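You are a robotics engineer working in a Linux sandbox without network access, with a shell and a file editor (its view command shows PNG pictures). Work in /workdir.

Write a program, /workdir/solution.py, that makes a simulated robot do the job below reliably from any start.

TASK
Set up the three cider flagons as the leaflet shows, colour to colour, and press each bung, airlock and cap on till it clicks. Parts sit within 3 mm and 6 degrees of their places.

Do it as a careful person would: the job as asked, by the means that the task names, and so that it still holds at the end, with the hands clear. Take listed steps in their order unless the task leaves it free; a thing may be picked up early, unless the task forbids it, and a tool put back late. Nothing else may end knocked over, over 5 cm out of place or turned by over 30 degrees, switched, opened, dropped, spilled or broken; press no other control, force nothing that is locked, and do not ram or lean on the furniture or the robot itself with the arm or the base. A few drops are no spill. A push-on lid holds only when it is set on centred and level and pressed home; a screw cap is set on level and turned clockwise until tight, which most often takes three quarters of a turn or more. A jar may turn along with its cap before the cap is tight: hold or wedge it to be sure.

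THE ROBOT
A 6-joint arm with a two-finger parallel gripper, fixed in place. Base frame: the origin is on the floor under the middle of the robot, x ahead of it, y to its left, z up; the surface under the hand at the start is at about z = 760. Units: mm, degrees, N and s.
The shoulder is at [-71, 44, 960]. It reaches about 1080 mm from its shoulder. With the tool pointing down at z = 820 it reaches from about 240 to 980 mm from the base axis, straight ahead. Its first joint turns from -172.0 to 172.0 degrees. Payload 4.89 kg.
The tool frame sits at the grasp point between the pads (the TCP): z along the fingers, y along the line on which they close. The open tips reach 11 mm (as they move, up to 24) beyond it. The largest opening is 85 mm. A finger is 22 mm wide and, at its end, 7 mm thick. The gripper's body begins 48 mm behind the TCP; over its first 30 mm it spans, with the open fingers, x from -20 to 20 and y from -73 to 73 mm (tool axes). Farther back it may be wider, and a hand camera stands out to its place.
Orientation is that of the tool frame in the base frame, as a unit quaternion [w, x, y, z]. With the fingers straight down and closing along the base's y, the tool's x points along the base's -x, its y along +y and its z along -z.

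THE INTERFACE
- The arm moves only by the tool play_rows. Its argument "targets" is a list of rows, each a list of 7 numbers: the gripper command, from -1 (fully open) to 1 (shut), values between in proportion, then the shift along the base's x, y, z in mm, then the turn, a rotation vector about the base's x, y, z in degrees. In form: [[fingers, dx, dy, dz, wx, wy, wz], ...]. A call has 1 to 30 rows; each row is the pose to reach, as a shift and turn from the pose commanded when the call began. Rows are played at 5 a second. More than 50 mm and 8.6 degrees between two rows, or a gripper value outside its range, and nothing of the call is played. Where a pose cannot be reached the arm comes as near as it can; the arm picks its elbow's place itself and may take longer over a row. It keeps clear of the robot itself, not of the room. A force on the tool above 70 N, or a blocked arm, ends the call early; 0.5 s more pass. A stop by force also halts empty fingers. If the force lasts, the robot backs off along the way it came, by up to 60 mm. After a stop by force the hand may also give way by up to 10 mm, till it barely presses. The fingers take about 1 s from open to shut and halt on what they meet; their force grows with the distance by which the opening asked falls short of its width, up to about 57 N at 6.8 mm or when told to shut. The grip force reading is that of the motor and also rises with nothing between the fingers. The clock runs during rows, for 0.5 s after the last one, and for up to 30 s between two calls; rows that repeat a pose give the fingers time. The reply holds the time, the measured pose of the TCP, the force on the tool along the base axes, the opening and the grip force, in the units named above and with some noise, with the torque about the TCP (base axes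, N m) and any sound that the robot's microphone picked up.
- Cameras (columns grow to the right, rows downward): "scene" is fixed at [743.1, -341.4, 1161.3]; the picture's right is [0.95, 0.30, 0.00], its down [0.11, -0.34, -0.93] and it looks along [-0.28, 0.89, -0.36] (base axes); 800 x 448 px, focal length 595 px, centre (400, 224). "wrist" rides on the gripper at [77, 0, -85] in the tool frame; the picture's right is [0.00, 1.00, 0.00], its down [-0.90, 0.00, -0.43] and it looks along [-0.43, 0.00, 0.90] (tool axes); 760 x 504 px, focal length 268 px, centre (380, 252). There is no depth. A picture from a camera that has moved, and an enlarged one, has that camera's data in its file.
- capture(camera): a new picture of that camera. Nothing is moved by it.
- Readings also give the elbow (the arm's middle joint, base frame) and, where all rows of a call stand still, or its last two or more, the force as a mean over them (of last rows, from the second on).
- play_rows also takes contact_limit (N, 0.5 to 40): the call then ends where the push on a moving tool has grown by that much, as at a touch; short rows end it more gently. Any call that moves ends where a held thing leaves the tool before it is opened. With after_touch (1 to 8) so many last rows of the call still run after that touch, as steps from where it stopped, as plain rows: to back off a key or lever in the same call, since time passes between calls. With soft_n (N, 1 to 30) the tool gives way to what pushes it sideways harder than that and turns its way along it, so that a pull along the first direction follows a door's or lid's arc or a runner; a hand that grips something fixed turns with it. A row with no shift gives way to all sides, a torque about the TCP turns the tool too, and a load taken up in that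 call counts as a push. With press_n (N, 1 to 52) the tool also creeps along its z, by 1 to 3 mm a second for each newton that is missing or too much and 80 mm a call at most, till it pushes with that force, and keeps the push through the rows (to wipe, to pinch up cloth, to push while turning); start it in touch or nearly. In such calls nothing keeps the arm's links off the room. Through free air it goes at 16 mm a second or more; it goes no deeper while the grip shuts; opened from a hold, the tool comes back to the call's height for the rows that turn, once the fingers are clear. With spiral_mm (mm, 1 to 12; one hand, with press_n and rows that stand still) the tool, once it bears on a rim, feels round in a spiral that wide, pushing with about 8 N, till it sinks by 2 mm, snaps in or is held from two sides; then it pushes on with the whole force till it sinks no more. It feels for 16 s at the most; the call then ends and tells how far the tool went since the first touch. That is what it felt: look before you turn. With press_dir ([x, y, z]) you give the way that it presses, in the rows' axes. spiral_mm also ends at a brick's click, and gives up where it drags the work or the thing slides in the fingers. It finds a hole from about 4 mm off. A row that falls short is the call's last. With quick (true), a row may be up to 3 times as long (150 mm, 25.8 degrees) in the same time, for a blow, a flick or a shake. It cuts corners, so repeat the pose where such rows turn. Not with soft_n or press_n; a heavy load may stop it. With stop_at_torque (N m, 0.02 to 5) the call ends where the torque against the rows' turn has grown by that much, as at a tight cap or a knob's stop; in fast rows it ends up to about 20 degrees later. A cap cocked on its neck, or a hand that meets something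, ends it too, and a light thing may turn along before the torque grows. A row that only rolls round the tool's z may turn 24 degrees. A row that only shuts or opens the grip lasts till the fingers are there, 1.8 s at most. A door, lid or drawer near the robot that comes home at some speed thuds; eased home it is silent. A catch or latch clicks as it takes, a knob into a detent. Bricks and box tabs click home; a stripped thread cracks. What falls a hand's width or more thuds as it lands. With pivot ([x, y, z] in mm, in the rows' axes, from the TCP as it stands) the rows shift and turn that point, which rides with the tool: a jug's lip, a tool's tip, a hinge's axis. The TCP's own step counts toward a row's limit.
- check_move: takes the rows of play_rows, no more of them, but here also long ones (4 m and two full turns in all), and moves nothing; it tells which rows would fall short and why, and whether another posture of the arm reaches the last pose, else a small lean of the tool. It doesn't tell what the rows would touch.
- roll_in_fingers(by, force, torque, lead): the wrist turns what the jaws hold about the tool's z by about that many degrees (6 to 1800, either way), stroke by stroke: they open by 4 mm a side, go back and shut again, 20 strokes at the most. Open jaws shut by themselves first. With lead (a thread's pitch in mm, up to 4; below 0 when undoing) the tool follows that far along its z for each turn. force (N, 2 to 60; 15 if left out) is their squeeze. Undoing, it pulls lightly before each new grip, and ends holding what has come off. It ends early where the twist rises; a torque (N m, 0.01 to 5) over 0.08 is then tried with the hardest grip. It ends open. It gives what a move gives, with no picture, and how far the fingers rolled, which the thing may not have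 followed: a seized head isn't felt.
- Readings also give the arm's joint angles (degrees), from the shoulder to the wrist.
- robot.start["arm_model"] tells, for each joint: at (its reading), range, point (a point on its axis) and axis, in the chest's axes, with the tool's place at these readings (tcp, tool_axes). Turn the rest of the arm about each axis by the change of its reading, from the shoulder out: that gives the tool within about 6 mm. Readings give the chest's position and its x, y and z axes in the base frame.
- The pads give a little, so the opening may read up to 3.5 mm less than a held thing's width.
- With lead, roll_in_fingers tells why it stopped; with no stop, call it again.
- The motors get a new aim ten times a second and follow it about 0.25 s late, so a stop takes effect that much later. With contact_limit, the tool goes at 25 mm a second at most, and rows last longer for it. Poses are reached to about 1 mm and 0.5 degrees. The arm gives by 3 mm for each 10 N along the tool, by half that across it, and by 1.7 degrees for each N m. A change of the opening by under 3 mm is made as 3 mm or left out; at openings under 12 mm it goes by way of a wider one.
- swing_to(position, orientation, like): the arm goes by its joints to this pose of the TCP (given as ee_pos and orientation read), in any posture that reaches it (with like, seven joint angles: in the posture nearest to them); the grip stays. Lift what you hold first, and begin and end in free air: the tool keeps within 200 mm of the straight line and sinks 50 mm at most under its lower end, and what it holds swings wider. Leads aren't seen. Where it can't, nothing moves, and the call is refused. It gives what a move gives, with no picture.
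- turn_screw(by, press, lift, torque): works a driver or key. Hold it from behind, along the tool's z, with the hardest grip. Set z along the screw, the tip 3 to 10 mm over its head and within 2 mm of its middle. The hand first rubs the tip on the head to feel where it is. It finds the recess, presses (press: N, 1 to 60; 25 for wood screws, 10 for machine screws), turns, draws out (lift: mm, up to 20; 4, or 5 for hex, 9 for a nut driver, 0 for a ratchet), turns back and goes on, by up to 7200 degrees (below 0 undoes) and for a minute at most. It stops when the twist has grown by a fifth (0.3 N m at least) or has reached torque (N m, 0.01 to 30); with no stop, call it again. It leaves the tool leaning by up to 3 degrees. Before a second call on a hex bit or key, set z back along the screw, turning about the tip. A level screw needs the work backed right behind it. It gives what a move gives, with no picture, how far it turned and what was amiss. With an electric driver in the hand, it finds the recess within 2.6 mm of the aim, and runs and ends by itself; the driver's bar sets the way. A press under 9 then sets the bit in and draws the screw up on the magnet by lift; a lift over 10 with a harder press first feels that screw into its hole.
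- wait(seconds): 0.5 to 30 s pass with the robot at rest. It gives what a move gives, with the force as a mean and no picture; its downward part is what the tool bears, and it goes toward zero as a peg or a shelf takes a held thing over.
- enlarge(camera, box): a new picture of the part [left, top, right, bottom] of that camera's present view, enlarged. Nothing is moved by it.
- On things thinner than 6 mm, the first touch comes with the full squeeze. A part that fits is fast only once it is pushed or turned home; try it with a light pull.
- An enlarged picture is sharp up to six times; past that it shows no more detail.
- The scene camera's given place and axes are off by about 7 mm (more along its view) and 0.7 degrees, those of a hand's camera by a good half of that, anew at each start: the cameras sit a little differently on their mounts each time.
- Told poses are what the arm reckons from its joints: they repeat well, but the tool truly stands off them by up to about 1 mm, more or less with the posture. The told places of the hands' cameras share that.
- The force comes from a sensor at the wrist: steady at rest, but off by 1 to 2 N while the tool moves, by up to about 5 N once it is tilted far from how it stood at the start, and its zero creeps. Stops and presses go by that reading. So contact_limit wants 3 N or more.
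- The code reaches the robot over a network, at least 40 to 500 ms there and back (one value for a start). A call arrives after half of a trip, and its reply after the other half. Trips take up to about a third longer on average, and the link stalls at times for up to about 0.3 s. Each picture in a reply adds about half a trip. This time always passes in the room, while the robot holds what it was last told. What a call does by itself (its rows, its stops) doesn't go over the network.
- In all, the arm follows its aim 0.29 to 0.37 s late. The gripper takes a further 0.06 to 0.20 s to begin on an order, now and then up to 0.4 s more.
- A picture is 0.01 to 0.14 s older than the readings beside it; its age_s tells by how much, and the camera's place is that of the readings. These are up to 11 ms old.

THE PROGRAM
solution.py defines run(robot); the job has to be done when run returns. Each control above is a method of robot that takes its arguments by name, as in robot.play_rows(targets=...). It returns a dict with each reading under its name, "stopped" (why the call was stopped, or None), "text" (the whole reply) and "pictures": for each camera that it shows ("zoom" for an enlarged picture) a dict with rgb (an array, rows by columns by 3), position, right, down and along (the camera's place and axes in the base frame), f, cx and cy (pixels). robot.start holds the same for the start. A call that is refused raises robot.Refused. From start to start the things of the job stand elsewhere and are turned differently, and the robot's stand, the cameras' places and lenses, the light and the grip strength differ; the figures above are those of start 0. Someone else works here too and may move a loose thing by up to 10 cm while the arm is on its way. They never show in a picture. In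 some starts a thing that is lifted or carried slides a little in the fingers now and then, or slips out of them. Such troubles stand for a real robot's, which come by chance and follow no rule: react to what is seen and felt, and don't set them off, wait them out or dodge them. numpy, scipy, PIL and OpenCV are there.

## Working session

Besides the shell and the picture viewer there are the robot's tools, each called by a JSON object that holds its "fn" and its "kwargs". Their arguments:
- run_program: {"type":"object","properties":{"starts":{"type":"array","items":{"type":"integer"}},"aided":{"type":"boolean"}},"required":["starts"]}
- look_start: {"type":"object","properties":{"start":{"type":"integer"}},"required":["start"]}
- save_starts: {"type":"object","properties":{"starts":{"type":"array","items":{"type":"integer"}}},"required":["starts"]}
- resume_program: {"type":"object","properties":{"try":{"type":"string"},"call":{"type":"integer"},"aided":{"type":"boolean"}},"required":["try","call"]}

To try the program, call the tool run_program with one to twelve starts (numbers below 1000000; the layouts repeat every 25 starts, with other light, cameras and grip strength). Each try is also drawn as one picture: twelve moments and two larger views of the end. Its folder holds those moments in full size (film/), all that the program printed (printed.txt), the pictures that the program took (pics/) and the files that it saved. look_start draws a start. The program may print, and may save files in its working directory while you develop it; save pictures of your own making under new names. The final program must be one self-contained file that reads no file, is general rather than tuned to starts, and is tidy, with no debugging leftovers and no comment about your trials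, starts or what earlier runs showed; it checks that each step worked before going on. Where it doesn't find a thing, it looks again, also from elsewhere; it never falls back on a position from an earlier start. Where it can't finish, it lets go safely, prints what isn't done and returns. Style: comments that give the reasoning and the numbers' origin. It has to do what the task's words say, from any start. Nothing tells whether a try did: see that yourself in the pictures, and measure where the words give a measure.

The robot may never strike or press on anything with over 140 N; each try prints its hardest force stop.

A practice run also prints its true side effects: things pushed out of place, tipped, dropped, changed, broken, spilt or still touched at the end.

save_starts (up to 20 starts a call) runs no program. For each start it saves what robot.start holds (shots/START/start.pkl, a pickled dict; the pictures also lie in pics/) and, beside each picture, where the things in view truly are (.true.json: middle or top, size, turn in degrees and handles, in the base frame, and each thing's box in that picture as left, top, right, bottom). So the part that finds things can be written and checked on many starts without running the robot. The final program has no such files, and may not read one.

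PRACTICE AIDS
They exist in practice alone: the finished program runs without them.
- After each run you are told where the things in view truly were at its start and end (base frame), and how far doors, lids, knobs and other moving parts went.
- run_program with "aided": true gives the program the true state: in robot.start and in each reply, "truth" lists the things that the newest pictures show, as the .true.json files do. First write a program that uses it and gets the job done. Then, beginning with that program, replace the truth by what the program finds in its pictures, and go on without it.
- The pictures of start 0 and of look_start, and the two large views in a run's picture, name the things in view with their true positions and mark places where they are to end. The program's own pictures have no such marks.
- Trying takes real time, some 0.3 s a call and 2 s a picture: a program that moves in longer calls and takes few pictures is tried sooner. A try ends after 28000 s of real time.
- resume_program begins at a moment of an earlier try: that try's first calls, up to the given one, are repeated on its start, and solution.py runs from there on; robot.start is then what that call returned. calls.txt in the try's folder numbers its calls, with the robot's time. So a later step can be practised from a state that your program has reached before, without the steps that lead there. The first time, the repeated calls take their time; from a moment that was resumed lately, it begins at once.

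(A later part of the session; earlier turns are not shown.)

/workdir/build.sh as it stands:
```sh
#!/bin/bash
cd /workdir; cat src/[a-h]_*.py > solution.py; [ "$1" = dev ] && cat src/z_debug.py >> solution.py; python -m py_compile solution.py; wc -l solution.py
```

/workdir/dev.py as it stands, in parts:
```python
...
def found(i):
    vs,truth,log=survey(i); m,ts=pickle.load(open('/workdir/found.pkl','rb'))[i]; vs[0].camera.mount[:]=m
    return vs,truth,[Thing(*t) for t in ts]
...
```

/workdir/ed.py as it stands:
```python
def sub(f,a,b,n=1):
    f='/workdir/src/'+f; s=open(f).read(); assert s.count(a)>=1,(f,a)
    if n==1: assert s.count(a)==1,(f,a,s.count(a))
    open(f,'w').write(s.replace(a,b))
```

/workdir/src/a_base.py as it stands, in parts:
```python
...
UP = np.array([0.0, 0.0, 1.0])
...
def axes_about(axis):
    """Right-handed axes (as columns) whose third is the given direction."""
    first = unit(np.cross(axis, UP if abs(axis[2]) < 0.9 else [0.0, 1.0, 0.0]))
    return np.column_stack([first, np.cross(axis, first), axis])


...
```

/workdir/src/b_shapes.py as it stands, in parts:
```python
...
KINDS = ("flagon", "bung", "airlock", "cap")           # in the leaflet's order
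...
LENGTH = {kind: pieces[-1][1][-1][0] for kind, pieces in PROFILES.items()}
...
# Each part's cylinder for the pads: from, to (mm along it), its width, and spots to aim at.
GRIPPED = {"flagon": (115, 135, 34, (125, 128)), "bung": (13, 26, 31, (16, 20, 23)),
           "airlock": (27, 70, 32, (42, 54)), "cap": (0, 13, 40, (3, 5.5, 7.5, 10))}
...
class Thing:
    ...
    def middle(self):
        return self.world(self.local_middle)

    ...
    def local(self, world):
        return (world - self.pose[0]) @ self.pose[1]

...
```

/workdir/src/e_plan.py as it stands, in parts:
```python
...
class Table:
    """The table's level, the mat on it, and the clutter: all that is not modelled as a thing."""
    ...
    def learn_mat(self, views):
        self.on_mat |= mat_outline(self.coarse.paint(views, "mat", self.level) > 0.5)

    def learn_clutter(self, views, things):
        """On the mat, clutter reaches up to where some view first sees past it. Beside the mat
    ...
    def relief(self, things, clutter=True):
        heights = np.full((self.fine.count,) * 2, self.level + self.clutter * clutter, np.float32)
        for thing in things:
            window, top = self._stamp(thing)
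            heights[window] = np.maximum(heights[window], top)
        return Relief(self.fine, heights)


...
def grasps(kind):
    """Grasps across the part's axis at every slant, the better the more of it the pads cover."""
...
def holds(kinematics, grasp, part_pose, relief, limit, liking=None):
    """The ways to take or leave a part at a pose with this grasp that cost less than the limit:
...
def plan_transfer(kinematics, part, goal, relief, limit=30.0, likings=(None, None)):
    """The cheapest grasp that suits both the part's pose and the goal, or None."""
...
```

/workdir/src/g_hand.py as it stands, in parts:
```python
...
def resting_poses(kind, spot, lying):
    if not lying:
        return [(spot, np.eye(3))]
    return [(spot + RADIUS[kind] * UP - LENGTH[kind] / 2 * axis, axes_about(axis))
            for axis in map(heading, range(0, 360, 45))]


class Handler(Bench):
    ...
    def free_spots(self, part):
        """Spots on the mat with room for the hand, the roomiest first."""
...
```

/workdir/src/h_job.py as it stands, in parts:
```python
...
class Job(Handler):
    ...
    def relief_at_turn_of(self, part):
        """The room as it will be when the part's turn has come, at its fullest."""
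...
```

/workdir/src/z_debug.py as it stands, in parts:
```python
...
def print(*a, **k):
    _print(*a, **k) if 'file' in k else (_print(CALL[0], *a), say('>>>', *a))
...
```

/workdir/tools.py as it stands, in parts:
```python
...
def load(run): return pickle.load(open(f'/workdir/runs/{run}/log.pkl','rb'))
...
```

```bash
cd /workdir; cat src/h_job.py src/z_debug.py; cat t16.py t15.py dev.py
```

```text
# ------------------------------------------------------------------------------------------
# The job
# ------------------------------------------------------------------------------------------

# How high above its seat a part may be left for the fingertips to press. A bung that is turned so
# that its catch will take sticks first with just its chamfer in, and then 5 to 7 mm up.
CAUGHT = {"flagon": SUNK, "bung": 8.3, "airlock": SUNK, "cap": SUNK}
SET_IN_PUSH = 6.0            # less than makes a part creep between the pads, which takes 10 N
SCREWING_PUSH = 9.5          # as much as that allows: it keeps a flagon from turning with its bung
HARDEST_PRESS = 55.0         # push fits take up to 45 N; the robot stops by itself at 70
# Where to feel for the way in, one try after the other: the chamfers catch about 1.5 mm.
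FEELERS = [np.zeros(3)] * 2 + [1.8 * heading(a) for a in (0, 180, 90, 270)]
# Shut fingertips press on the middle; for the airlock's open cup they part, to bear on its rim.
PRESS_GAP = {"bung": 0, "airlock": 22, "cap": 0}
TRIES = 8                    # for each part
CHECKS = 5                   # looks at a stack, each of which may lead to turning it


class Job(Handler):
    def __init__(self, robot):
        super().__init__(robot)
        self.tries, self.searches, self.parked = Counter(), Counter(), Counter()
        self.silent = Counter()      # (colour, kind): presses without a click since it was set in
        self.checks = Counter()      # colour: the looks that its stack still has coming
        self.handy = {}              # (colour, kind): where a part was when it was found easy to fit

    # -- choosing the next step

    def work(self):
        self.find_furniture()
        self.go_on()
        self.checks = Counter(dict.fromkeys(self.stacks, 1))       # a last round of all three
        self.go_on()

    def go_on(self):
        while True:
            try:
                if not self.next_step():
                    return
            except Trouble as trouble:
                print(f"Trying again: {trouble}")
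                self.free_hand()

    def next_step(self):
        """Does what is most pressing. Returns False when nothing is left that can be done."""
        for colour in self.stacks:
            if self.checks[colour]:
                self.checks[colour] -= 1
                self.check_stack(colour)
                return True
        # A set goes no further than its first part that has been given up.
        wanted = [key for colour in COLOURS for key in takewhile(
            lambda key: self.tries[key] < TRIES,
            [(colour, kind) for kind in KINDS if (colour, kind) not in self.home])]
        if not wanted:
            return False
        due = min(wanted, key=lambda key: (KINDS.index(key[1]), self.tries[key] // 3))
        # A part that is not due yet may come to light as the table empties, or be in the way.
        lost = [key for key in wanted if key not in self.loose
                and (key == due or self.searches[key] < 2 + self.tries[due])]
        if lost:
            self.tries[due] += due in lost
            self.look_for(lost, due)
        elif awkward := [key for key in wanted if key in self.loose and self.is_awkward(key)]:
            key = min(awkward, key=lambda key: self.parked[key])
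            self.parked[key] += 1
            self.park(key)
        else:
            self.tries[due] += 1
            self.set_up(due)
        return True

    def look_for(self, lost, due):
        self.searches.update(lost)
        self.search(max(self.searches[key] for key in lost) - 1)
        self.searches = Counter({key: self.searches[key] for key in self.missing()})
        colour, kind = due
        if due in self.missing() and kind != "flagon":
            # The survey covers only the table, and a part that slipped may have fallen into its seat.
            self.loose[due] = Thing(kind, colour, self.seat(*due))
            self.inspect(due)

    def is_on_seat(self, part):
        return -4 < self.proud(part) < CAUGHT[part.kind]

    def relief_at_turn_of(self, part):
        """The room as it will be when the part's turn has come, at its fullest."""
        rank = KINDS.index(part.kind)
        stacks = [Thing("flagon", colour, self.seat(colour, "flagon"), stack_shape(count))
                  for colour in COLOURS if (count := rank + (colour != part.colour))]
        later = [other for other in self.loose.values()
                 if other is not part and KINDS.index(other.kind) >= rank]
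        return self.table.relief(self.fixed + stacks + later)

    def plan_seating(self, part, relief, limit=30.0):
        def before_leaflet(tool):                      # its drawings have the parts' own colours
            return 0.7 * max(0.0, tool[1][:, 0] @ heading(self.front))
        return plan_transfer(self.kinematics, part, self.seat(*part.key), relief, limit,
                             (None, before_leaflet))

    # -- laying awkward parts aside

    def is_awkward(self, key):
        """Whether a small part lies in a flagon's way, or will be hard to fit from where it lies."""
        part = self.loose[key]
        if (part.kind == "flagon" or self.parked[key] >= 5 or self.is_on_seat(part)
                or np.linalg.norm(self.handy.get(key, np.inf) - part.middle) < 5):
            return False
        wells = [self.seat(colour, "flagon")[0] for colour in COLOURS if colour not in self.stacks]
        if any(np.hypot(*(part.corners - well)[:, :2].T).min() < WELL_RADIUS + 7 for well in wells):
            return True
        # A grasp that costs under 11 has 2 mm or more to spare all round.
        if not self.plan_seating(part, self.relief_at_turn_of(part), 30.0 if self.parked[key] else 11.0):
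            return True
        self.handy[key] = part.middle
        return False

    def plan_parking(self, part):
        """A pose on the mat from which the part is easy to fit, and the transfer to it, or None."""
        # Airlocks only rest safely on their side, and a part on its head takes two quarter turns.
        overturned = part.kind != "airlock" and angle_between(part.axis, UP) > 125
        relief, later = self.table.relief(self.things(part)), self.relief_at_turn_of(part)
        best, least = None, 45.0
        for spot in islice(self.free_spots(part), 4):
            for goal in resting_poses(part.kind, spot, overturned or part.kind == "airlock"):
                onward = (plan_transfer(self.kinematics, part.at(goal), (spot, np.eye(3)), relief, 20.0)
                          if overturned else self.plan_seating(part.at(goal), later, min(least, 16.0)))
                there = onward and plan_transfer(self.kinematics, part, goal, relief,
                                                 min(least - onward.cost - 0.5, 30.0))
                if there:
                    best, least = (goal, there), there.cost + onward.cost
            if best:
                break
        return best

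    def park(self, key):
        """Lays a part on a free spot; where the fingers have no room for that, its nearest neighbour."""
        part = self.inspect(key)
        plan = self.plan_parking(part)
        if not plan:
            near = {other: np.linalg.norm(self.loose[other].middle - part.middle) - self.loose[other].size
                    for other in self.loose if other != key}
            for other in sorted((other for other in near if near[other] < 100), key=near.get):
                if self.plan_parking(self.loose[other]):
                    part = self.inspect(other)
                    plan = self.plan_parking(part)
                    break
        if not plan:
            raise Trouble(f"there is no room to take hold of the {part}")
        goal, transfer = plan
        self.arm.busy_with = part.colour
        self.take(part, transfer)
        self.lay_down(goal, transfer.leave, transfer.leave_opening)

    # -- fitting

    def has_clicked(self, part):
        return self.arm.clicks[part.colour] >= KINDS.index(part.kind)

    def set_up(self, key):
        colour, kind = key
        self.arm.busy_with = colour
        part = self.inspect(key)
        if not self.is_on_seat(part) or (self.silent[key] >= 2 and not self.has_clicked(part)):
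            self.silent[key] = 0
            self.set_in(part)
            part = self.loose[key]
        if kind == "flagon":
            pose = self.seat(*key)[0], turn(UP * heading_of(part.pose[1][:, 0]))
        else:
            pose = self.stacks[colour].pose
            self.silent[key] += 1
            self.press(part)
            if kind == "bung":
                self.turn_home(part)
            if not self.has_clicked(part):
                raise Trouble(f"the {part} has not clicked")
        del self.loose[key]
        self.home.add(key)
        self.stacks[colour] = Thing("flagon", colour, pose, stack_shape(KINDS.index(kind) + 1))
        self.checks[colour] = CHECKS

    def set_in(self, part):
        """Takes a part, feels for the way into its seat, and leaves it there."""
        transfer = self.plan_seating(part, self.table.relief(self.things(part)))
        if not transfer:
            self.handy.pop(part.key, None)
            raise Trouble(f"no grasp brings the {part} to its place")
        self.take(part, transfer)
        arm, planned, opening = self.arm, transfer.leave, transfer.leave_opening
        mouth = MOUTH[part.kind] - SEATED[part.kind]
        # A part that two presses have not brought home is put in some other way round.
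        low_enough = CAUGHT[part.kind] if self.tries[part.key] <= 2 else SUNK
        for feeler in FEELERS:
            planned, opening = self.carry(self.seat(*part.key), planned, opening)
            if part.colour in self.stacks:
                # Seen from the same spot as the held part, the arm's own error drops out.
                stack = self.stacks[part.colour]
                stack.freedom = np.array([1.0, 1.0, 0.0, 0.0, 0.0, 0.0])
                held = self.held.at(compose(arm.pose, self.held.pose))
                fit([stack], [self.look(stack)], [held, *self.things(stack)], reaches=(2, 1.5))
            seat = shifted(self.seat(*part.key), feeler)
            tool, empty = self.tool_for(seat, planned), arm.force[2]
            proud = self.lower(tool, mouth + 6, SET_IN_PUSH)
            if SUNK < low_enough and SUNK <= proud < mouth - 0.3:
                self.push(part, tool, 26.0)            # at 30 N rubber begins to slide between the pads
                proud = arm.pose[0][2] - tool[0][2]
            if -6 < proud < low_enough:
                return self.release(opening)
            if not self.lift(empty, opening):
                return
            if proud <= -6:
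                self.checks[part.colour] = CHECKS
                raise Trouble(f"the {part} met nothing at its place")
            if part.kind != "flagon":
                # An eighth of a turn takes a bung past its catch, and shows any part from a new side.
                ways = [way for way in self.ways_to_leave(seat, planned)
                        if 25 < turn_between(way[1], planned) % 90 < 65]
                _, planned, opening = min(ways, key=itemgetter(0), default=(0, planned, opening))
        raise Trouble(f"the {part} does not find its way in")

    def push(self, part, tool, hardest):
        """Pushes on, by 5 N a step, till the part clicks, the push has grown by `hardest`,
        or the tool is 5 mm under the pose that it has when the part is home."""
        arm = self.arm
        limit = arm.force[2] + hardest
        while not self.has_clicked(part) and arm.force[2] < limit and arm.pose[0][2] > tool[0][2] - 5:
            if arm.follow([shifted(arm.aim, -5 * GIVE * UP)], step=1.25, rest=1):
                return

    def press(self, part):
        """Presses a part that is on its seat straight down with the fingertips; in the grip it would
        slide. A light touch before and after tells how high it stands."""
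        gap, above = PRESS_GAP[part.kind], CAUGHT[part.kind] + 10
        tool = self.hand_at(part, LENGTH[part.kind], gap, 11)
        self.go(shifted(tool, above * UP))
        self.arm.open_to(gap)
        proud = self.lower(tool, above, 4.0)
        at_bottom = part.kind == "bung" and proud < 2.5
        if -4 < proud < CAUGHT[part.kind] + 3 and not at_bottom and not self.has_clicked(part):
            self.push(part, tool, HARDEST_PRESS - 4.0)
            proud = self.lower(tool, 8.0 + max(proud, 0.0), 4.0)
        self.move([shifted(tool, (above + 15) * UP)], step=8.0)
        if proud <= -4:
            del self.loose[part.key]
            raise Trouble(f"the {part} is not on its flagon")
        if proud > SUNK:
            raise Trouble(f"the {part} stands {proud:.0f} mm above its place")

    def turn_home(self, bung):
        """A bung's catch takes only within 18 degrees of each quarter turn, which doesn't show; in
        between, it sinks in without a click. So it is pressed down with a twist till it clicks,
        on to the end of the catch's play (8 degrees to each side), and back to the middle."""
        centre, to_middle = self.seat(*bung.key)[0], 8
        if not self.has_clicked(bung):
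            with self.gripping(bung, -75, SCREWING_PUSH):
                for _ in range(25):
                    if not self.has_clicked(bung):
                        self.twist(centre, -3)
            to_middle = 18
        # Rubber winds up by some 5 degrees before the flagon follows; a new grip lets that out.
        for angle in (-to_middle - 8 - 5, 8) if self.has_clicked(bung) else ():
            with self.gripping(bung, angle, SCREWING_PUSH):
                self.twist(centre, angle)

    def astray(self, colour):
        """By how much a stack's label is turned from the front."""
        return wrap(heading_of(self.stacks[colour].pose[1][:, 0]) - self.front)

    def check_stack(self, colour):
        """Looks at a stack, and turns it by its neck if the label has strayed."""
        stack = self.inspect_stack(colour)
        # Of the 6 degrees allowed, more than half are left for error. Under an airlock the neck is
        # out of reach, but the straight presses from then on don't turn it.
        if abs(self.astray(colour)) <= 2.5 or (colour, "airlock") in self.home or not self.checks[colour]:
            self.checks[colour] = 0
            return
        angle = np.clip(-self.astray(colour), -90, 90)
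        with self.gripping(stack, angle):
            self.twist(stack.pose[0], angle)
        stack.pose = twisted(stack.pose, stack.pose[0], angle)

    def withdraw(self):
        """Takes the empty hand high over the table, clear of everything."""
        self.free_hand()
        if self.fixed:
            with suppress(Trouble):
                self.face(self.middle, 15, 480, lambda side: 0.0)

    def report(self):
        undone = [f"the {colour} {kind} is not in place" for kind in KINDS for colour in COLOURS
                  if (colour, kind) not in self.home]
        undone += [f"the {colour} flagon's label is {abs(self.astray(colour)):.0f} degrees off"
                   for colour in self.stacks if abs(self.astray(colour)) > 6]
        print(f"Not done: {'; '.join(undone)}." if undone else "All three flagons are set up.")


def run(robot):
    job = Job(robot)
    try:
        job.work()
    except (Trouble, robot.Refused) as trouble:
        print(f"Stopped: {trouble}")
    job.withdraw()
    job.report()


# ---- development only
import pickle, time, traceback, os
np.set_printoptions(precision=1, suppress=True, linewidth=200, legacy='1.25')
LOG = []; TRUTH = {'now': [], 'clock': 0}; CALL = [0]; JOB = []
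SAY = open('say.txt', 'w'); TRACE = open('trace.txt', 'w')
class Spy:
    def __init__(s, r): s._r = r; s.start = r.start; s.Refused = r.Refused
    def __getattr__(s, n):
        f = getattr(s._r, n)
        def g(**kw):
            out = f(**kw); CALL[0] += 1
            if out.get('pictures') and 'truth' in out: TRUTH['now'] = out['truth']
            TRUTH['clock'] = out.get('clock') or TRUTH['clock']
            extra = [l for l in out['text'].splitlines() if l.startswith('heard')]
            if n == 'play_rows':
                r = np.array(kw['targets'][-1]); aim = JOB[0].arm.aim[0] + r[1:4]
                print(CALL[0], 't%.1f' % TRUTH['clock'], 'n%d' % len(kw['targets']), 'd', r[1:4], 'at', np.array(out['ee_pos']), 'miss', out['ee_pos'] - aim, 'F', np.array(out.get('mean force') or out['force']),
                      'T', out['wrist_torque'], 'gap %.1f/%.0f' % (out['finger_gap'], out['gripper_force']), kw.get('contact_limit', ''), (out['stopped'] or '')[:60], *extra, file=TRACE, flush=True)
                if extra or out['stopped'] and 'as much as was asked' not in out['stopped']:
                    say('   !', extra, (out['stopped'] or '')[:150], 'F', out['force'])
            return out
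        return g
def say(*a): print('%d t%.0f' % (CALL[0], TRUTH['clock']), *a, flush=True, file=SAY)
_print = print
def print(*a, **k):
    _print(*a, **k) if 'file' in k else (_print(CALL[0], *a), say('>>>', *a))
def err(thing):
    nm = {'flagon': 'stoneware flagon', 'cap': 'dust cap', 'stand': 'airlock stand'}.get(thing.kind, thing.kind)
    if thing.kind == 'flagon': thing = Thing('flagon', thing.colour, thing.pose)
    ts = [t for t in TRUTH['now'] if t['name'] == nm]
    if not ts: return 'tilt %.0f' % angle_between(thing.axis, UP)
    t = min(ts, key=lambda t: np.linalg.norm(t['centre'] - thing.middle))
    s = 'err %s tilt %.0f/%d' % (thing.middle - t['centre'], angle_between(thing.axis, UP), t['tilt'])
    if thing.kind == 'flagon':
        s += ' label %.0f' % wrap(heading_of(thing.pose[1][:, 0]) - t['yaw'] + 90)
        s += ''.join(' bungrel %.0f' % ((b['yaw'] - t['yaw'] + 45) % 90 - 45) for b in TRUTH['now'] if b['name'] == 'bung' and np.hypot(*np.subtract(b['centre'], t['centre'])[:2]) < 5)
    return s
def dump(t): return None if t is None else (t.kind, t.colour, t.pose, len(t.pieces), t.freedom)
def hook(name, after=None, before=None):
    f = getattr(Job, name)
    def g(self, *a, **k):
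        if before: before(self, *a)
        r = f(self, *a, **k)
        if after: after(self, r, *a)
        return r
    setattr(Job, name, g)
def logview(j, v, about=None):
    LOG.append(dict(call=CALL[0], zoom=about is not None, told=v.told, f=v.f, centre=v.centre, hand=v.hand.pose, gap=j.arm.gap, mount=j.camera.mount.copy(), mat=j.camera.mat,
                    about=dump(about), things=[dump(t) for t in j.things()], held=dump(j.held), truth=TRUTH['now']))
hook('look', logview)
hook('work', before=JOB.append)
hook('find_furniture', lambda j, r: say('survey: level %.1f' % j.table.level, 'mount', j.camera.mount.round(2).tolist(), 'missing', j.missing(), 'cpu %.0f' % time.process_time()))
hook('search', lambda j, r, a: say('search', a, 'missing', j.missing()))
MATCH = [0]
hook('inspect', lambda j, r, k: say('inspect', r, 'at', j.table.tray.local(r.middle), err(r), 'm%.2f' % MATCH[0], 'free' if r.freedom is LOOSE else ''))
hook('inspect_stack', lambda j, r, c: say('  stack', c, 'astray %.1f' % j.astray(c), err(r), j.table.tray.local(r.pose[0])))
hook('park', before=lambda j, k: say('PARK', k))
hook('take', before=lambda j, p, t: say('  take cost %.1f lean %.0f/%.0f open %d/%d' % (t.cost, angle_between(t.take[1][:, 2], -UP), angle_between(t.leave[1][:, 2], -UP), t.take_opening, t.leave_opening)))
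def b_held(j): j._h = j.held.at(j.held.pose)
hook('look_at_held', lambda j, v: say('  held gap %.1f/%.0fN' % (j.arm.gap, j.arm.reading['gripper_force']), 'm%.2f' % MATCH[0], 'moved', j.held.middle - j._h.middle, rotvec(j.held.pose[1] @ j._h.pose[1].T), err(j.held.at(compose(j.arm.pose, j.held.pose)))), b_held)
def stack_err(j):
    s = j.held and j.stacks.get(j.held.colour)
    return 'stack %s %s' % (j.table.tray.local(s.pose[0])[:2], err(s)[:20]) if s else ''
hook('sink', lambda j, r, *a: say('  sunk to %.1f' % r, 'F', j.arm.force, 'gap', j.arm.gap, stack_err(j)))
hook('hand_at', lambda j, r, p, h, *a: say('  hand at', p, h, 'lean %.0f' % angle_between(r[1][:, 2], -UP)))
hook('press', lambda j, r, p: say('  pressed', p, 'clicked' if j.has_clicked(p) else 'SILENT'))
hook('turn_home', lambda j, r, p: say('  turned home', p))
hook('put_aside', before=lambda j: say('PUT ASIDE', j.held))
hook('put_down', before=lambda j: say('PUT DOWN', j.held))
hook('ways_to_leave', lambda j, r, *a: r and say('  replanned', len(r), '%.1f' % min(w[0] for w in r)))
_refit, _read = refit, read_label
def refit(*a, **k):
    MATCH[0] = _refit(*a, **k); return MATCH[0]
def read_label(*a):
    r = _read(*a); say('  label %.2f' % r, a[0].colour, err(a[0])); return r
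_run = run
def run(robot):
    try: _run(Spy(robot))
    except Exception: print(traceback.format_exc())
    pickle.dump(LOG, open('log.pkl', 'wb')); print('end t %.0f cpu %.0f' % (TRUTH['clock'], time.process_time()))
hook('push', lambda j, r, p, t, h: say('  pushed to %.1f' % (j.arm.pose[0][2] - t[0][2]), 'F', j.arm.force, 'gap', j.arm.gap))
from dev import *
import dev
for n in (3,):
  vs,truth,things=found(n); st=pickle.load(open(f'shots/{n}/start.pkl','rb'))
  class R: start=st
  j=Job(R())
  j.fixed=[t for t in things if t.kind not in KINDS]; j.table=Table(j.fixed[0]); j.table.learn_mat(vs); j.table.learn_clutter(vs,things)
  j.loose={t.key:t for t in things if t.kind in KINDS}
  L=lambda t:(round(t.cost,1),round(angle_between(t.take[1][:,2],-UP)),round(angle_between(t.leave[1][:,2],-UP)))
  for kind in ('cap','bung'):
    for c in COLOURS:
      p=j.loose[c,kind]; q=turned_over(p); q=q.at(shifted(q.pose,UP*(j.table.level-q.corners[:,2].min()))); j.loose[c,kind]=q
      t0=time.time(); plan=j.plan_parking(q); d=j.plan_seating(q,j.relief_at_turn_of(q))
      print(n,c,kind,'direct',d and L(d),plan and (L(plan[1]),(lambda t:t and L(t))(j.plan_seating(q.at(plan[0]),j.relief_at_turn_of(q)))),'%.0fs'%(time.time()-t0)); j.loose[c,kind]=p
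import re,glob
for f in sorted(glob.glob('runs/02[6-9]_*/say.txt')+glob.glob('runs/03*/say.txt')):
    L=open(f).read().splitlines(); T={int(l.split()[0]):l for l in open(f.replace('say','trace'))}
    last={}
    for i,l in enumerate(L):
        m=re.search(r'stack (\w+) astray (\S+)',l)
        if m: last[m[1]]=float(m[2])
        m=re.search(r'turned home (\w+)',l)
        if m:
            c=m[1]; n=int(l.split()[0]); a=max(int(x.split()[0]) for x in L[:i] if 'hand at' in x)
            nxt=next(x for x in L[i:] if f'stack {c} astray' in x)
            tz=[];fz=[]
            for k in range(a+6,n-2):
                if k in T:
                    t=float(re.search(r'T \[.*, (\S+)\]',T[k])[1]); tz.append('%d'%round(t*100)+('*' if 'snap' in T[k] else '')); fz.append(float(re.search(r'F \[.*?(\S+) *\]',T[k])[1]))
            print(f[5:-8],c[0],'drag %4.0f'%(float(re.search(r'astray (\S+)',nxt)[1])-last[c]),'rel',nxt.split('bungrel')[1].split()[0] if 'bungrel' in nxt else '?','Fz %.0f'%fz[-4],' '.join(tz[-14:]))
import glob,time,pickle,sys
for f in sorted(glob.glob('/workdir/src/[a-h]_*.py')): exec(compile(open(f).read(),f,'exec'))
from tools import mont,sv,load
np.set_printoptions(precision=2,suppress=True,linewidth=220)
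def mkview(p,cam):
    return View(p,cam,Thing('hand',None,(p['tcp'],p['R']),hand_shape(round(min(p['gap'],85)))) if p['cam']!='scene' else None)
def survey(i):
    log,truth=sv(i); cam=Camera(); ps=[p for p in log if p['cam']=='wrist']
    cam.learn_mat([p['rgb'] for p in ps]); return [mkview(p,cam) for p in ps],truth,log
def draw(view,things,zoom=1,others=None):
    im=cv2.resize(view.rgb,None,fx=zoom,fy=zoom,interpolation=cv2.INTER_CUBIC)
    for t in things:
        for paint,P,uv,n,s in outline(view,t,[o for o in (others or things) if o is not t]):
            for u in uv: cv2.circle(im,(int(u[0]*zoom*16-8),int(u[1]*zoom*16-8)),16,(255,255,255) if paint!='white' else (255,0,255),-1,cv2.LINE_AA,4)
    return im
def paints(view):
    o=np.zeros(view.rgb.shape,np.float32)
    for k,c in dict(mat=(0,70,0),wood=(110,70,30),white=(170,170,170),red=(255,0,0),yellow=(255,255,0),blue=(0,80,255)).items():
        m=view.map(k)[...,None]; o=o*(1-m)+m*c
    return np.uint8(o*(.4+.6*view.map('clear')[...,None])+40*(1-view.map('clear')[...,None]))
DEBUG=[0]
def tmatch(thing,truth):
    nm={'flagon':'stoneware flagon','cap':'dust cap','stand':'airlock stand'}.get(thing.kind,thing.kind)
    ts=[t for t in truth if t['name']==nm]
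    if not ts: return None,np.full(3,np.nan)
    t=min(ts,key=lambda t:np.linalg.norm(t['centre']-thing.middle)); return t,thing.middle-t['centre']
def found(i):
    vs,truth,log=survey(i); m,ts=pickle.load(open('/workdir/found.pkl','rb'))[i]; vs[0].camera.mount[:]=m
    return vs,truth,[Thing(*t) for t in ts]
def crop(view,thing,things,half=45,zoom=4,paint=False):
    uv=view.project(thing.middle)[0]; u,v=np.int32(uv)
    im=draw(view,[thing],zoom,things) if not paint else cv2.resize(paints(view),None,fx=zoom,fy=zoom,interpolation=cv2.INTER_CUBIC)
    return cv2.warpAffine(im,np.float32([[1,0,(half-u)*zoom],[0,1,(half-v)*zoom]]),(2*half*zoom,2*half*zoom))
from PIL import Image
def undump(d):
    if d is None: return None
    k,c,pose,n,fr=d; t=Thing(k,c,pose,stack_shape({5:2,8:3,9:4}[n]) if k=='flagon' and n>3 else None); t.freedom=fr; return t
class Rec:
    def __init__(s,run,e):
        s.e=e; s.call=e['call']; cam=Camera(); cam.mount=e['mount'].copy(); cam.mat=e['mat']
        rgb=np.array(Image.open(sorted([f for f in glob.glob(f'/workdir/runs/{run}/pics/*.png') if '/000_' not in f],key=lambda f:int(f.split('/')[-1].split('_')[0]))[e['n']-len(logs_[run])]).convert('RGB'))
        s.view=View(dict(rgb=rgb,position=e['told'][0],right=e['told'][1][:,0],down=e['told'][1][:,1],along=e['told'][1][:,2],f=e['f'],cx=e['centre'][0],cy=e['centre'][1]),cam,Thing('hand',None,e['hand'],hand_shape(round(min(e['gap'],85)))))
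        s.things=[undump(d) for d in e['things']]; s.about=undump(e['about']); s.held=undump(e['held']); s.truth=e['truth']
        s.others=[t for t in s.things if not(s.about and t.kind==s.about.kind and t.colour==s.about.colour)]
logs_={}
def rec(run,call):
    if run not in logs_: logs_[run]=[dict(e,n=n) for n,e in enumerate(load(run))]
    return Rec(run,[e for e in logs_[run] if e['call']>=call][0])
def show(run,calls,cols=3,size=.6,path='v/a.png'):
    ims=[]
    for c in calls:
        r=rec(run,c); im=draw(r.view,[r.about] if r.about else r.things,1,r.others if r.about else None)
        cv2.putText(im,str(r.call),(5,25),0,.8,(255,255,255),2); ims.append(im)
    mont(ims,path,cols,size)
```

```bash
cd /workdir; python - <<'E'
from ed import sub
sub('b_shapes.py','(16, 20, 23)','(16, 18.5, 20, 23)')
E
sed -i "s/for kind in ('cap','bung')/for kind in ('bung',)/" t16.py; time python t16.py
```

```text
3 red bung direct None ((np.float64(15.9), 60, 30), (np.float64(16.0), 30, 60)) 20s
3 yellow bung direct None ((np.float64(24.1), 45, 45), (np.float64(16.0), 30, 60)) 24s
3 blue bung direct None None 54s
real	1m38.570s
user	1m39.265s
sys	0m0.143s
```

```bash
cd /workdir; cat > t18.py <<'E'
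from dev import *
n=int(sys.argv[1])
vs,truth,things=found(n); st=pickle.load(open(f'shots/{n}/start.pkl','rb'))
class R: start=st
j=Job(R())
j.fixed=[t for t in things if t.kind not in KINDS]; j.table=Table(j.fixed[0]); j.table.learn_mat(vs); j.table.learn_clutter(vs,things)
j.loose={t.key:t for t in things if t.kind in KINDS}
for k,p in j.loose.items(): print(k,j.table.tray.local(p.middle),round(np.hypot(*p.middle[:2])))
p=j.loose['blue','bung']; spot=next(j.free_spots(p)); print('spot',j.table.tray.local(spot),spot)
rel=j.table.relief(j.things(p))
inv=(spot+26*UP,axes_about(-UP)); up=(spot,np.eye(3)); ly=resting_poses('bung',spot,True)
seat=j.seat('blue','bung')
for g in grasps('bung'):
    if not 25<g.slant<155: continue
    c=lambda pose,r=rel:min([h[0] for h in holds(j.kinematics,g,pose,r,30).values()],default=99)
    a=c(inv) if g.slant>100 else c(up)
    if a<99:
        b=min(c(l) for l in ly[:8:2])
        if b<99: print('slant %.0f'%g.slant, g.poses[0][0], g.poses[0][1][:,0].round(1),'gc %.1f'%g.cost,'stand %.1f lying %.1f'%(a,b), 'seat %.1f'%c(seat,j.relief_at_turn_of(p)) if g.slant<100 else '')
E
time python t18.py 3 | cut -c1-140
```

```text
('red', 'flagon') [-218.96    5.92   67.5 ] 878
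('yellow', 'flagon') [-241.43  157.83   67.5 ] 1032
('blue', 'flagon') [-230.3  -235.35   67.5 ] 645
('red', 'bung') [ 253.8  -123.06   13.  ] 802
('red', 'airlock') [  88.07 -173.18   15.3 ] 703
('red', 'cap') [ 182.31 -131.19    6.5 ] 769
('yellow', 'bung') [-116.65 -241.73   13.  ] 619
('yellow', 'airlock') [ -91.82 -194.43   15.75] 665
('yellow', 'cap') [350.01  -7.45   6.5 ] 947
('blue', 'bung') [98.22 85.8  13.  ] 959
('blue', 'airlock') [  73.91 -130.25   14.88] 742
('blue', 'cap') [ 270.74 -232.      6.5 ] 711
spot [  16.69 -237.61    0.  ] [496.77 382.05 738.84]
slant 135 [-9.9   0.    0.12] [ 0.7  0.  -0.7] gc 3.4 stand 10.0 lying 10.0 
slant 120 [-14.32   0.     3.3 ] [ 0.5  0.  -0.9] gc 3.4 stand 11.6 lying 0.9 
slant 45 [-9.9   0.   34.38] [-0.7  0.  -0.7] gc 1.8 stand 2.0 lying 10.0 seat 99.0
slant 45 [-14.14   0.    30.14] [-0.7  0.  -0.7] gc 0.9 stand 2.0 lying 2.0 seat 99.0
slant 45 [-13.08   0.    29.08] [-0.7  0.  -0.7] gc 0.7 stand 2.0 lying 2.0 seat 99.0
slant 45 [-10.96   0.    26.96] [-0.7  0.  -0.7] gc 0.4 stand 2.8 lying 2.0 seat 99.0
slant 45 [-9.9   0.   36.88] [-0.7  0.  -0.7] gc 2.5 stand 2.0 lying 10.0 seat 99.0
slant 45 [-14.14   0.    32.64] [-0.7  0.  -0.7] gc 1.7 stand 2.0 lying 2.0 seat 99.0
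slant 45 [-18.38   0.    28.4 ] [-0.7  0.  -0.7] gc 3.8 stand 2.0 lying 2.0 seat 99.0
slant 45 [-13.08   0.    31.58] [-0.7  0.  -0.7] gc 0.7 stand 2.0 lying 2.0 seat 99.0
slant 45 [-17.32   0.    27.34] [-0.7  0.  -0.7] gc 2.8 stand 2.0 lying 2.0 seat 99.0
slant 45 [-10.96   0.    29.46] [-0.7  0.  -0.7] gc 0.4 stand 2.0 lying 2.0 seat 99.0
slant 45 [-15.2    0.    25.22] [-0.7  0.  -0.7] gc 2.5 stand 10.0 lying 2.0 seat 99.0
slant 45 [-9.9   0.   38.38] [-0.7  0.  -0.7] gc 3.0 stand 2.0 lying 10.0 seat 10.0
slant 45 [-14.14   0.    34.14] [-0.7  0.  -0.7] gc 2.1 stand 2.0 lying 2.0 seat 99.0
slant 45 [-18.38   0.    29.9 ] [-0.7  0.  -0.7] gc 3.8 stand 2.0 lying 2.0 seat 99.0
slant 45 [-13.08   0.    33.08] [-0.7  0.  -0.7] gc 1.1 stand 2.0 lying 2.0 seat 99.0
slant 45 [-17.32   0.    28.84] [-0.7  0.  -0.7] gc 2.8 stand 2.0 lying 2.0 seat 99.0
slant 45 [-10.96   0.    30.96] [-0.7  0.  -0.7] gc 0.4 stand 2.0 lying 2.0 seat 99.0
slant 45 [-15.2    0.    26.72] [-0.7  0.  -0.7] gc 2.1 stand 2.8 lying 2.0 seat 99.0
slant 45 [-13.08   0.    36.08] [-0.7  0.  -0.7] gc 2.3 stand 2.0 lying 2.0 seat 99.0
slant 45 [-17.32   0.    31.84] [-0.7  0.  -0.7] gc 3.2 stand 2.0 lying 2.0 seat 99.0
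slant 45 [-10.96   0.    33.96] [-0.7  0.  -0.7] gc 0.4 stand 2.0 lying 2.0 seat 99.0
slant 45 [-15.2    0.    29.72] [-0.7  0.  -0.7] gc 1.3 stand 2.0 lying 2.0 seat 99.0
slant 45 [-12.37   0.    26.89] [-0.7  0.  -0.7] gc 0.9 stand 2.8 lying 2.0 seat 99.0
slant 30 [-10.     0.    33.32] [-0.9  0.  -0.5] gc 0.9 stand 0.9 lying 11.6 seat 99.0
slant 30 [-15.2    0.    30.32] [-0.9  0.  -0.5] gc 3.4 stand 0.9 lying 11.6 seat 99.0
slant 30 [-9.25  0.   32.02] [-0.9  0.  -0.5] gc 0.7 stand 0.9 lying 11.6 seat 99.0
slant 30 [-14.45   0.    29.02] [-0.9  0.  -0.5] gc 3.2 stand 0.9 lying 11.6 seat 99.0
slant 30 [-10.     0.    35.82] [-0.9  0.  -0.5] gc 2.1 stand 0.9 lying 11.6 seat 99.0
slant 30 [-15.2    0.    32.82] [-0.9  0.  -0.5] gc 3.4 stand 0.9 lying 11.6 seat 99.0
slant 30 [-9.25  0.   34.52] [-0.9  0.  -0.5] gc 1.1 stand 0.9 lying 11.6 seat 99.0
slant 30 [-14.45   0.    31.52] [-0.9  0.  -0.5] gc 2.4 stand 0.9 lying 11.6 seat 99.0
slant 30 [-12.95   0.    28.92] [-0.9  0.  -0.5] gc 1.7 stand 0.9 lying 11.6 seat 99.0
slant 30 [-10.     0.    37.32] [-0.9  0.  -0.5] gc 2.5 stand 0.9 lying 11.6 seat 99.0
slant 30 [-15.2    0.    34.32] [-0.9  0.  -0.5] gc 3.4 stand 0.9 lying 11.6 seat 8.9
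slant 30 [-9.25  0.   36.02] [-0.9  0.  -0.5] gc 1.5 stand 0.9 lying 11.6 seat 99.0
slant 30 [-14.45   0.    33.02] [-0.9  0.  -0.5] gc 2.4 stand 0.9 lying 11.6 seat 99.0
slant 30 [-12.95   0.    30.42] [-0.9  0.  -0.5] gc 1.3 stand 0.9 lying 11.6 seat 99.0
slant 30 [-10.95   0.    26.96] [-0.9  0.  -0.5] gc 0.9 stand 8.9 lying 11.6 seat 99.0
slant 30 [-9.25  0.   39.02] [-0.9  0.  -0.5] gc 2.7 stand 0.9 lying 11.6 seat 99.0
slant 30 [-14.45   0.    36.02] [-0.9  0.  -0.5] gc 3.6 stand 0.9 lying 11.6 seat 8.9
slant 30 [-7.75  0.   36.42] [-0.9  0.  -0.5] gc 1.2 stand 0.9 lying 17.6 seat 99.0
slant 30 [-12.95   0.    33.42] [-0.9  0.  -0.5] gc 2.1 stand 0.9 lying 11.6 seat 8.9
slant 30 [-10.95   0.    29.96] [-0.9  0.  -0.5] gc 0.9 stand 0.9 lying 11.6 seat 99.0
slant 45 [14.14  0.   30.14] [-0.7  0.   0.7] gc 1.9 stand 2.0 lying 2.0 seat 99.0
slant 45 [ 9.9   0.   34.38] [-0.7  0.   0.7] gc 2.8 stand 2.0 lying 10.0 seat 99.0
slant 45 [13.08  0.   29.08] [-0.7  0.   0.7] gc 1.7 stand 2.0 lying 2.0 seat 99.0
slant 45 [10.96  0.   26.96] [-0.7  0.   0.7] gc 1.4 stand 2.0 lying 2.8 seat 99.0
slant 45 [18.38  0.   28.4 ] [-0.7  0.   0.7] gc 4.8 stand 2.0 lying 2.0 seat 99.0
slant 45 [14.14  0.   32.64] [-0.7  0.   0.7] gc 2.7 stand 2.0 lying 2.0 seat 99.0
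slant 45 [ 9.9   0.   36.88] [-0.7  0.   0.7] gc 3.5 stand 2.0 lying 10.0 seat 99.0
slant 45 [17.32  0.   27.34] [-0.7  0.   0.7] gc 3.8 stand 2.0 lying 2.0 seat 99.0
slant 45 [13.08  0.   31.58] [-0.7  0.   0.7] gc 1.7 stand 2.0 lying 2.0 seat 99.0
slant 45 [15.2   0.   25.22] [-0.7  0.   0.7] gc 3.5 stand 10.0 lying 2.0 seat 99.0
slant 45 [10.96  0.   29.46] [-0.7  0.   0.7] gc 1.4 stand 2.0 lying 2.8 seat 99.0
slant 45 [18.38  0.   29.9 ] [-0.7  0.   0.7] gc 4.8 stand 2.0 lying 2.0 seat 99.0
slant 45 [14.14  0.   34.14] [-0.7  0.   0.7] gc 3.1 stand 2.0 lying 2.0 seat 99.0
slant 45 [ 9.9   0.   38.38] [-0.7  0.   0.7] gc 4.0 stand 2.0 lying 10.0 seat 10.0
slant 45 [17.32  0.   28.84] [-0.7  0.   0.7] gc 3.8 stand 2.0 lying 2.0 seat 99.0
slant 45 [13.08  0.   33.08] [-0.7  0.   0.7] gc 2.1 stand 2.0 lying 2.0 seat 99.0
slant 45 [15.2   0.   26.72] [-0.7  0.   0.7] gc 3.1 stand 2.0 lying 2.0 seat 99.0
slant 45 [10.96  0.   30.96] [-0.7  0.   0.7] gc 1.4 stand 2.0 lying 2.8 seat 99.0
slant 45 [17.32  0.   31.84] [-0.7  0.   0.7] gc 4.2 stand 2.0 lying 2.0 seat 99.0
slant 45 [13.08  0.   36.08] [-0.7  0.   0.7] gc 3.3 stand 2.0 lying 2.8 seat 99.0
slant 45 [15.2   0.   29.72] [-0.7  0.   0.7] gc 2.3 stand 2.0 lying 2.0 seat 99.0
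slant 45 [10.96  0.   33.96] [-0.7  0.   0.7] gc 1.4 stand 2.0 lying 2.8 seat 99.0
slant 45 [12.37  0.   26.89] [-0.7  0.   0.7] gc 1.9 stand 2.0 lying 2.0 seat 99.0
slant 60 [17.32  0.   26.  ] [-0.5  0.   0.9] gc 1.9 stand 5.1 lying 0.9 seat 99.0
slant 60 [14.32  0.   31.2 ] [-0.5  0.   0.9] gc 2.8 stand 4.4 lying 0.9 seat 99.0
slant 60 [16.02  0.   25.25] [-0.5  0.   0.9] gc 1.7 stand 6.4 lying 0.9 seat 99.0
slant 60 [13.02  0.   30.45] [-0.5  0.   0.9] gc 2.6 stand 4.4 lying 0.9 seat 99.0
slant 60 [13.42  0.   23.75] [-0.5  0.   0.9] gc 1.4 stand 6.4 lying 0.9 seat 99.0
slant 60 [20.32  0.   23.3 ] [-0.5  0.   0.9] gc 4.8 stand 11.6 lying 0.9 seat 99.0
slant 60 [17.32  0.   28.5 ] [-0.5  0.   0.9] gc 2.2 stand 5.1 lying 0.9 seat 99.0
slant 60 [14.32  0.   33.7 ] [-0.5  0.   0.9] gc 3.5 stand 4.4 lying 0.9 seat 99.0
slant 60 [19.02  0.   22.55] [-0.5  0.   0.9] gc 4.2 stand 11.6 lying 0.9 seat 99.0
slant 60 [16.02  0.   27.75] [-0.5  0.   0.9] gc 1.7 stand 5.1 lying 0.9 seat 99.0
slant 60 [13.02  0.   32.95] [-0.5  0.   0.9] gc 3.4 stand 4.4 lying 0.9 seat 99.0
slant 60 [13.42  0.   26.25] [-0.5  0.   0.9] gc 1.4 stand 6.4 lying 0.9 seat 99.0
slant 60 [20.32  0.   24.8 ] [-0.5  0.   0.9] gc 4.8 stand 11.6 lying 0.9 seat 99.0
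slant 60 [17.32  0.   30.  ] [-0.5  0.   0.9] gc 2.7 stand 4.4 lying 0.9 seat 99.0
slant 60 [14.32  0.   35.2 ] [-0.5  0.   0.9] gc 4.3 stand 4.4 lying 0.9 seat 11.6
slant 60 [19.02  0.   24.05] [-0.5  0.   0.9] gc 3.8 stand 11.6 lying 0.9 seat 99.0
slant 60 [16.02  0.   29.25] [-0.5  0.   0.9] gc 1.7 stand 4.4 lying 0.9 seat 99.0
slant 60 [13.02  0.   34.45] [-0.5  0.   0.9] gc 4.2 stand 4.4 lying 0.9 seat 99.0
slant 60 [16.42  0.   22.55] [-0.5  0.   0.9] gc 3.5 stand 11.6 lying 0.9 seat 99.0
slant 60 [13.42  0.   27.75] [-0.5  0.   0.9] gc 1.4 stand 4.4 lying 0.9 seat 99.0
slant 60 [20.32  0.   27.8 ] [-0.5  0.   0.9] gc 4.8 stand 5.1 lying 0.9 seat 99.0
slant 60 [17.32  0.   33.  ] [-0.5  0.   0.9] gc 3.9 stand 4.4 lying 0.9 seat 99.0
slant 60 [19.02  0.   27.05] [-0.5  0.   0.9] gc 3.4 stand 5.1 lying 0.9 seat 99.0
slant 60 [16.02  0.   32.25] [-0.5  0.   0.9] gc 2.5 stand 4.4 lying 0.9 seat 99.0
slant 60 [16.42  0.   25.55] [-0.5  0.   0.9] gc 2.3 stand 6.4 lying 0.9 seat 99.0
slant 60 [13.42  0.   30.75] [-0.5  0.   0.9] gc 1.4 stand 4.4 lying 0.9 seat 99.0
slant 60 [12.96  0.   23.55] [-0.5  0.   0.9] gc 1.9 stand 11.6 lying 0.9 seat 99.0
slant 135 [9.9  0.   0.12] [0.7 0.  0.7] gc 4.3 stand 10.0 lying 10.0 
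real	0m21.739s
user	0m22.448s
sys	0m0.142s
```

```bash
cd /workdir; python - <<'E'
from ed import sub
sub('h_job.py','''            if best:
                break
        return best
''','''            if best:
                return best
        # Where the hand has no room to lean for that, the part is first moved just as it lies.
        for spot in islice(self.free_spots(part), 4 * overturned):
            goal = spot + LENGTH[part.kind] * UP, axes_about(-UP)
            if there := plan_transfer(self.kinematics, part, goal, relief):
                return goal, there
        return None
''')
E
cat old/x_flip.py; time python t16.py
```

```text
# experiment: turn each cap over
def work(self):
    JOB.append(self); self.find_furniture()
    for colour in COLOURS:
        key = colour, 'cap'
        try:
            self.loose[key] = turned_over(self.inspect(key))
            self.park(key)
            part = self.inspect(key)
            relief = self.table.relief(self.things(part))
            for spot in islice(self.free_spots(part), 4):
                tr = plan_transfer(self.kinematics, part, (spot, np.eye(3)), relief)
                if tr: break
            self.take(part, tr); self.lay_down((spot, np.eye(3)), tr.leave, tr.leave_opening)
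            self.inspect(key); say('INV'); self.inspect(key)
        except Trouble as t:
            print('trouble', t); self.free_hand()
Job.work = work
3 red bung direct None ((np.float64(15.9), 60, 30), (np.float64(16.0), 30, 60)) 20s
3 yellow bung direct None ((np.float64(24.1), 45, 45), (np.float64(16.0), 30, 60)) 24s
3 blue bung direct None ((np.float64(4.9), 0, 0), None) 59s
real	1m44.522s
user	1m44.367s
sys	0m0.141s
```

```bash
cd /workdir; ./build.sh dev; cat old/x_flip.py >> solution.py
```

```text
2234 solution.py
```

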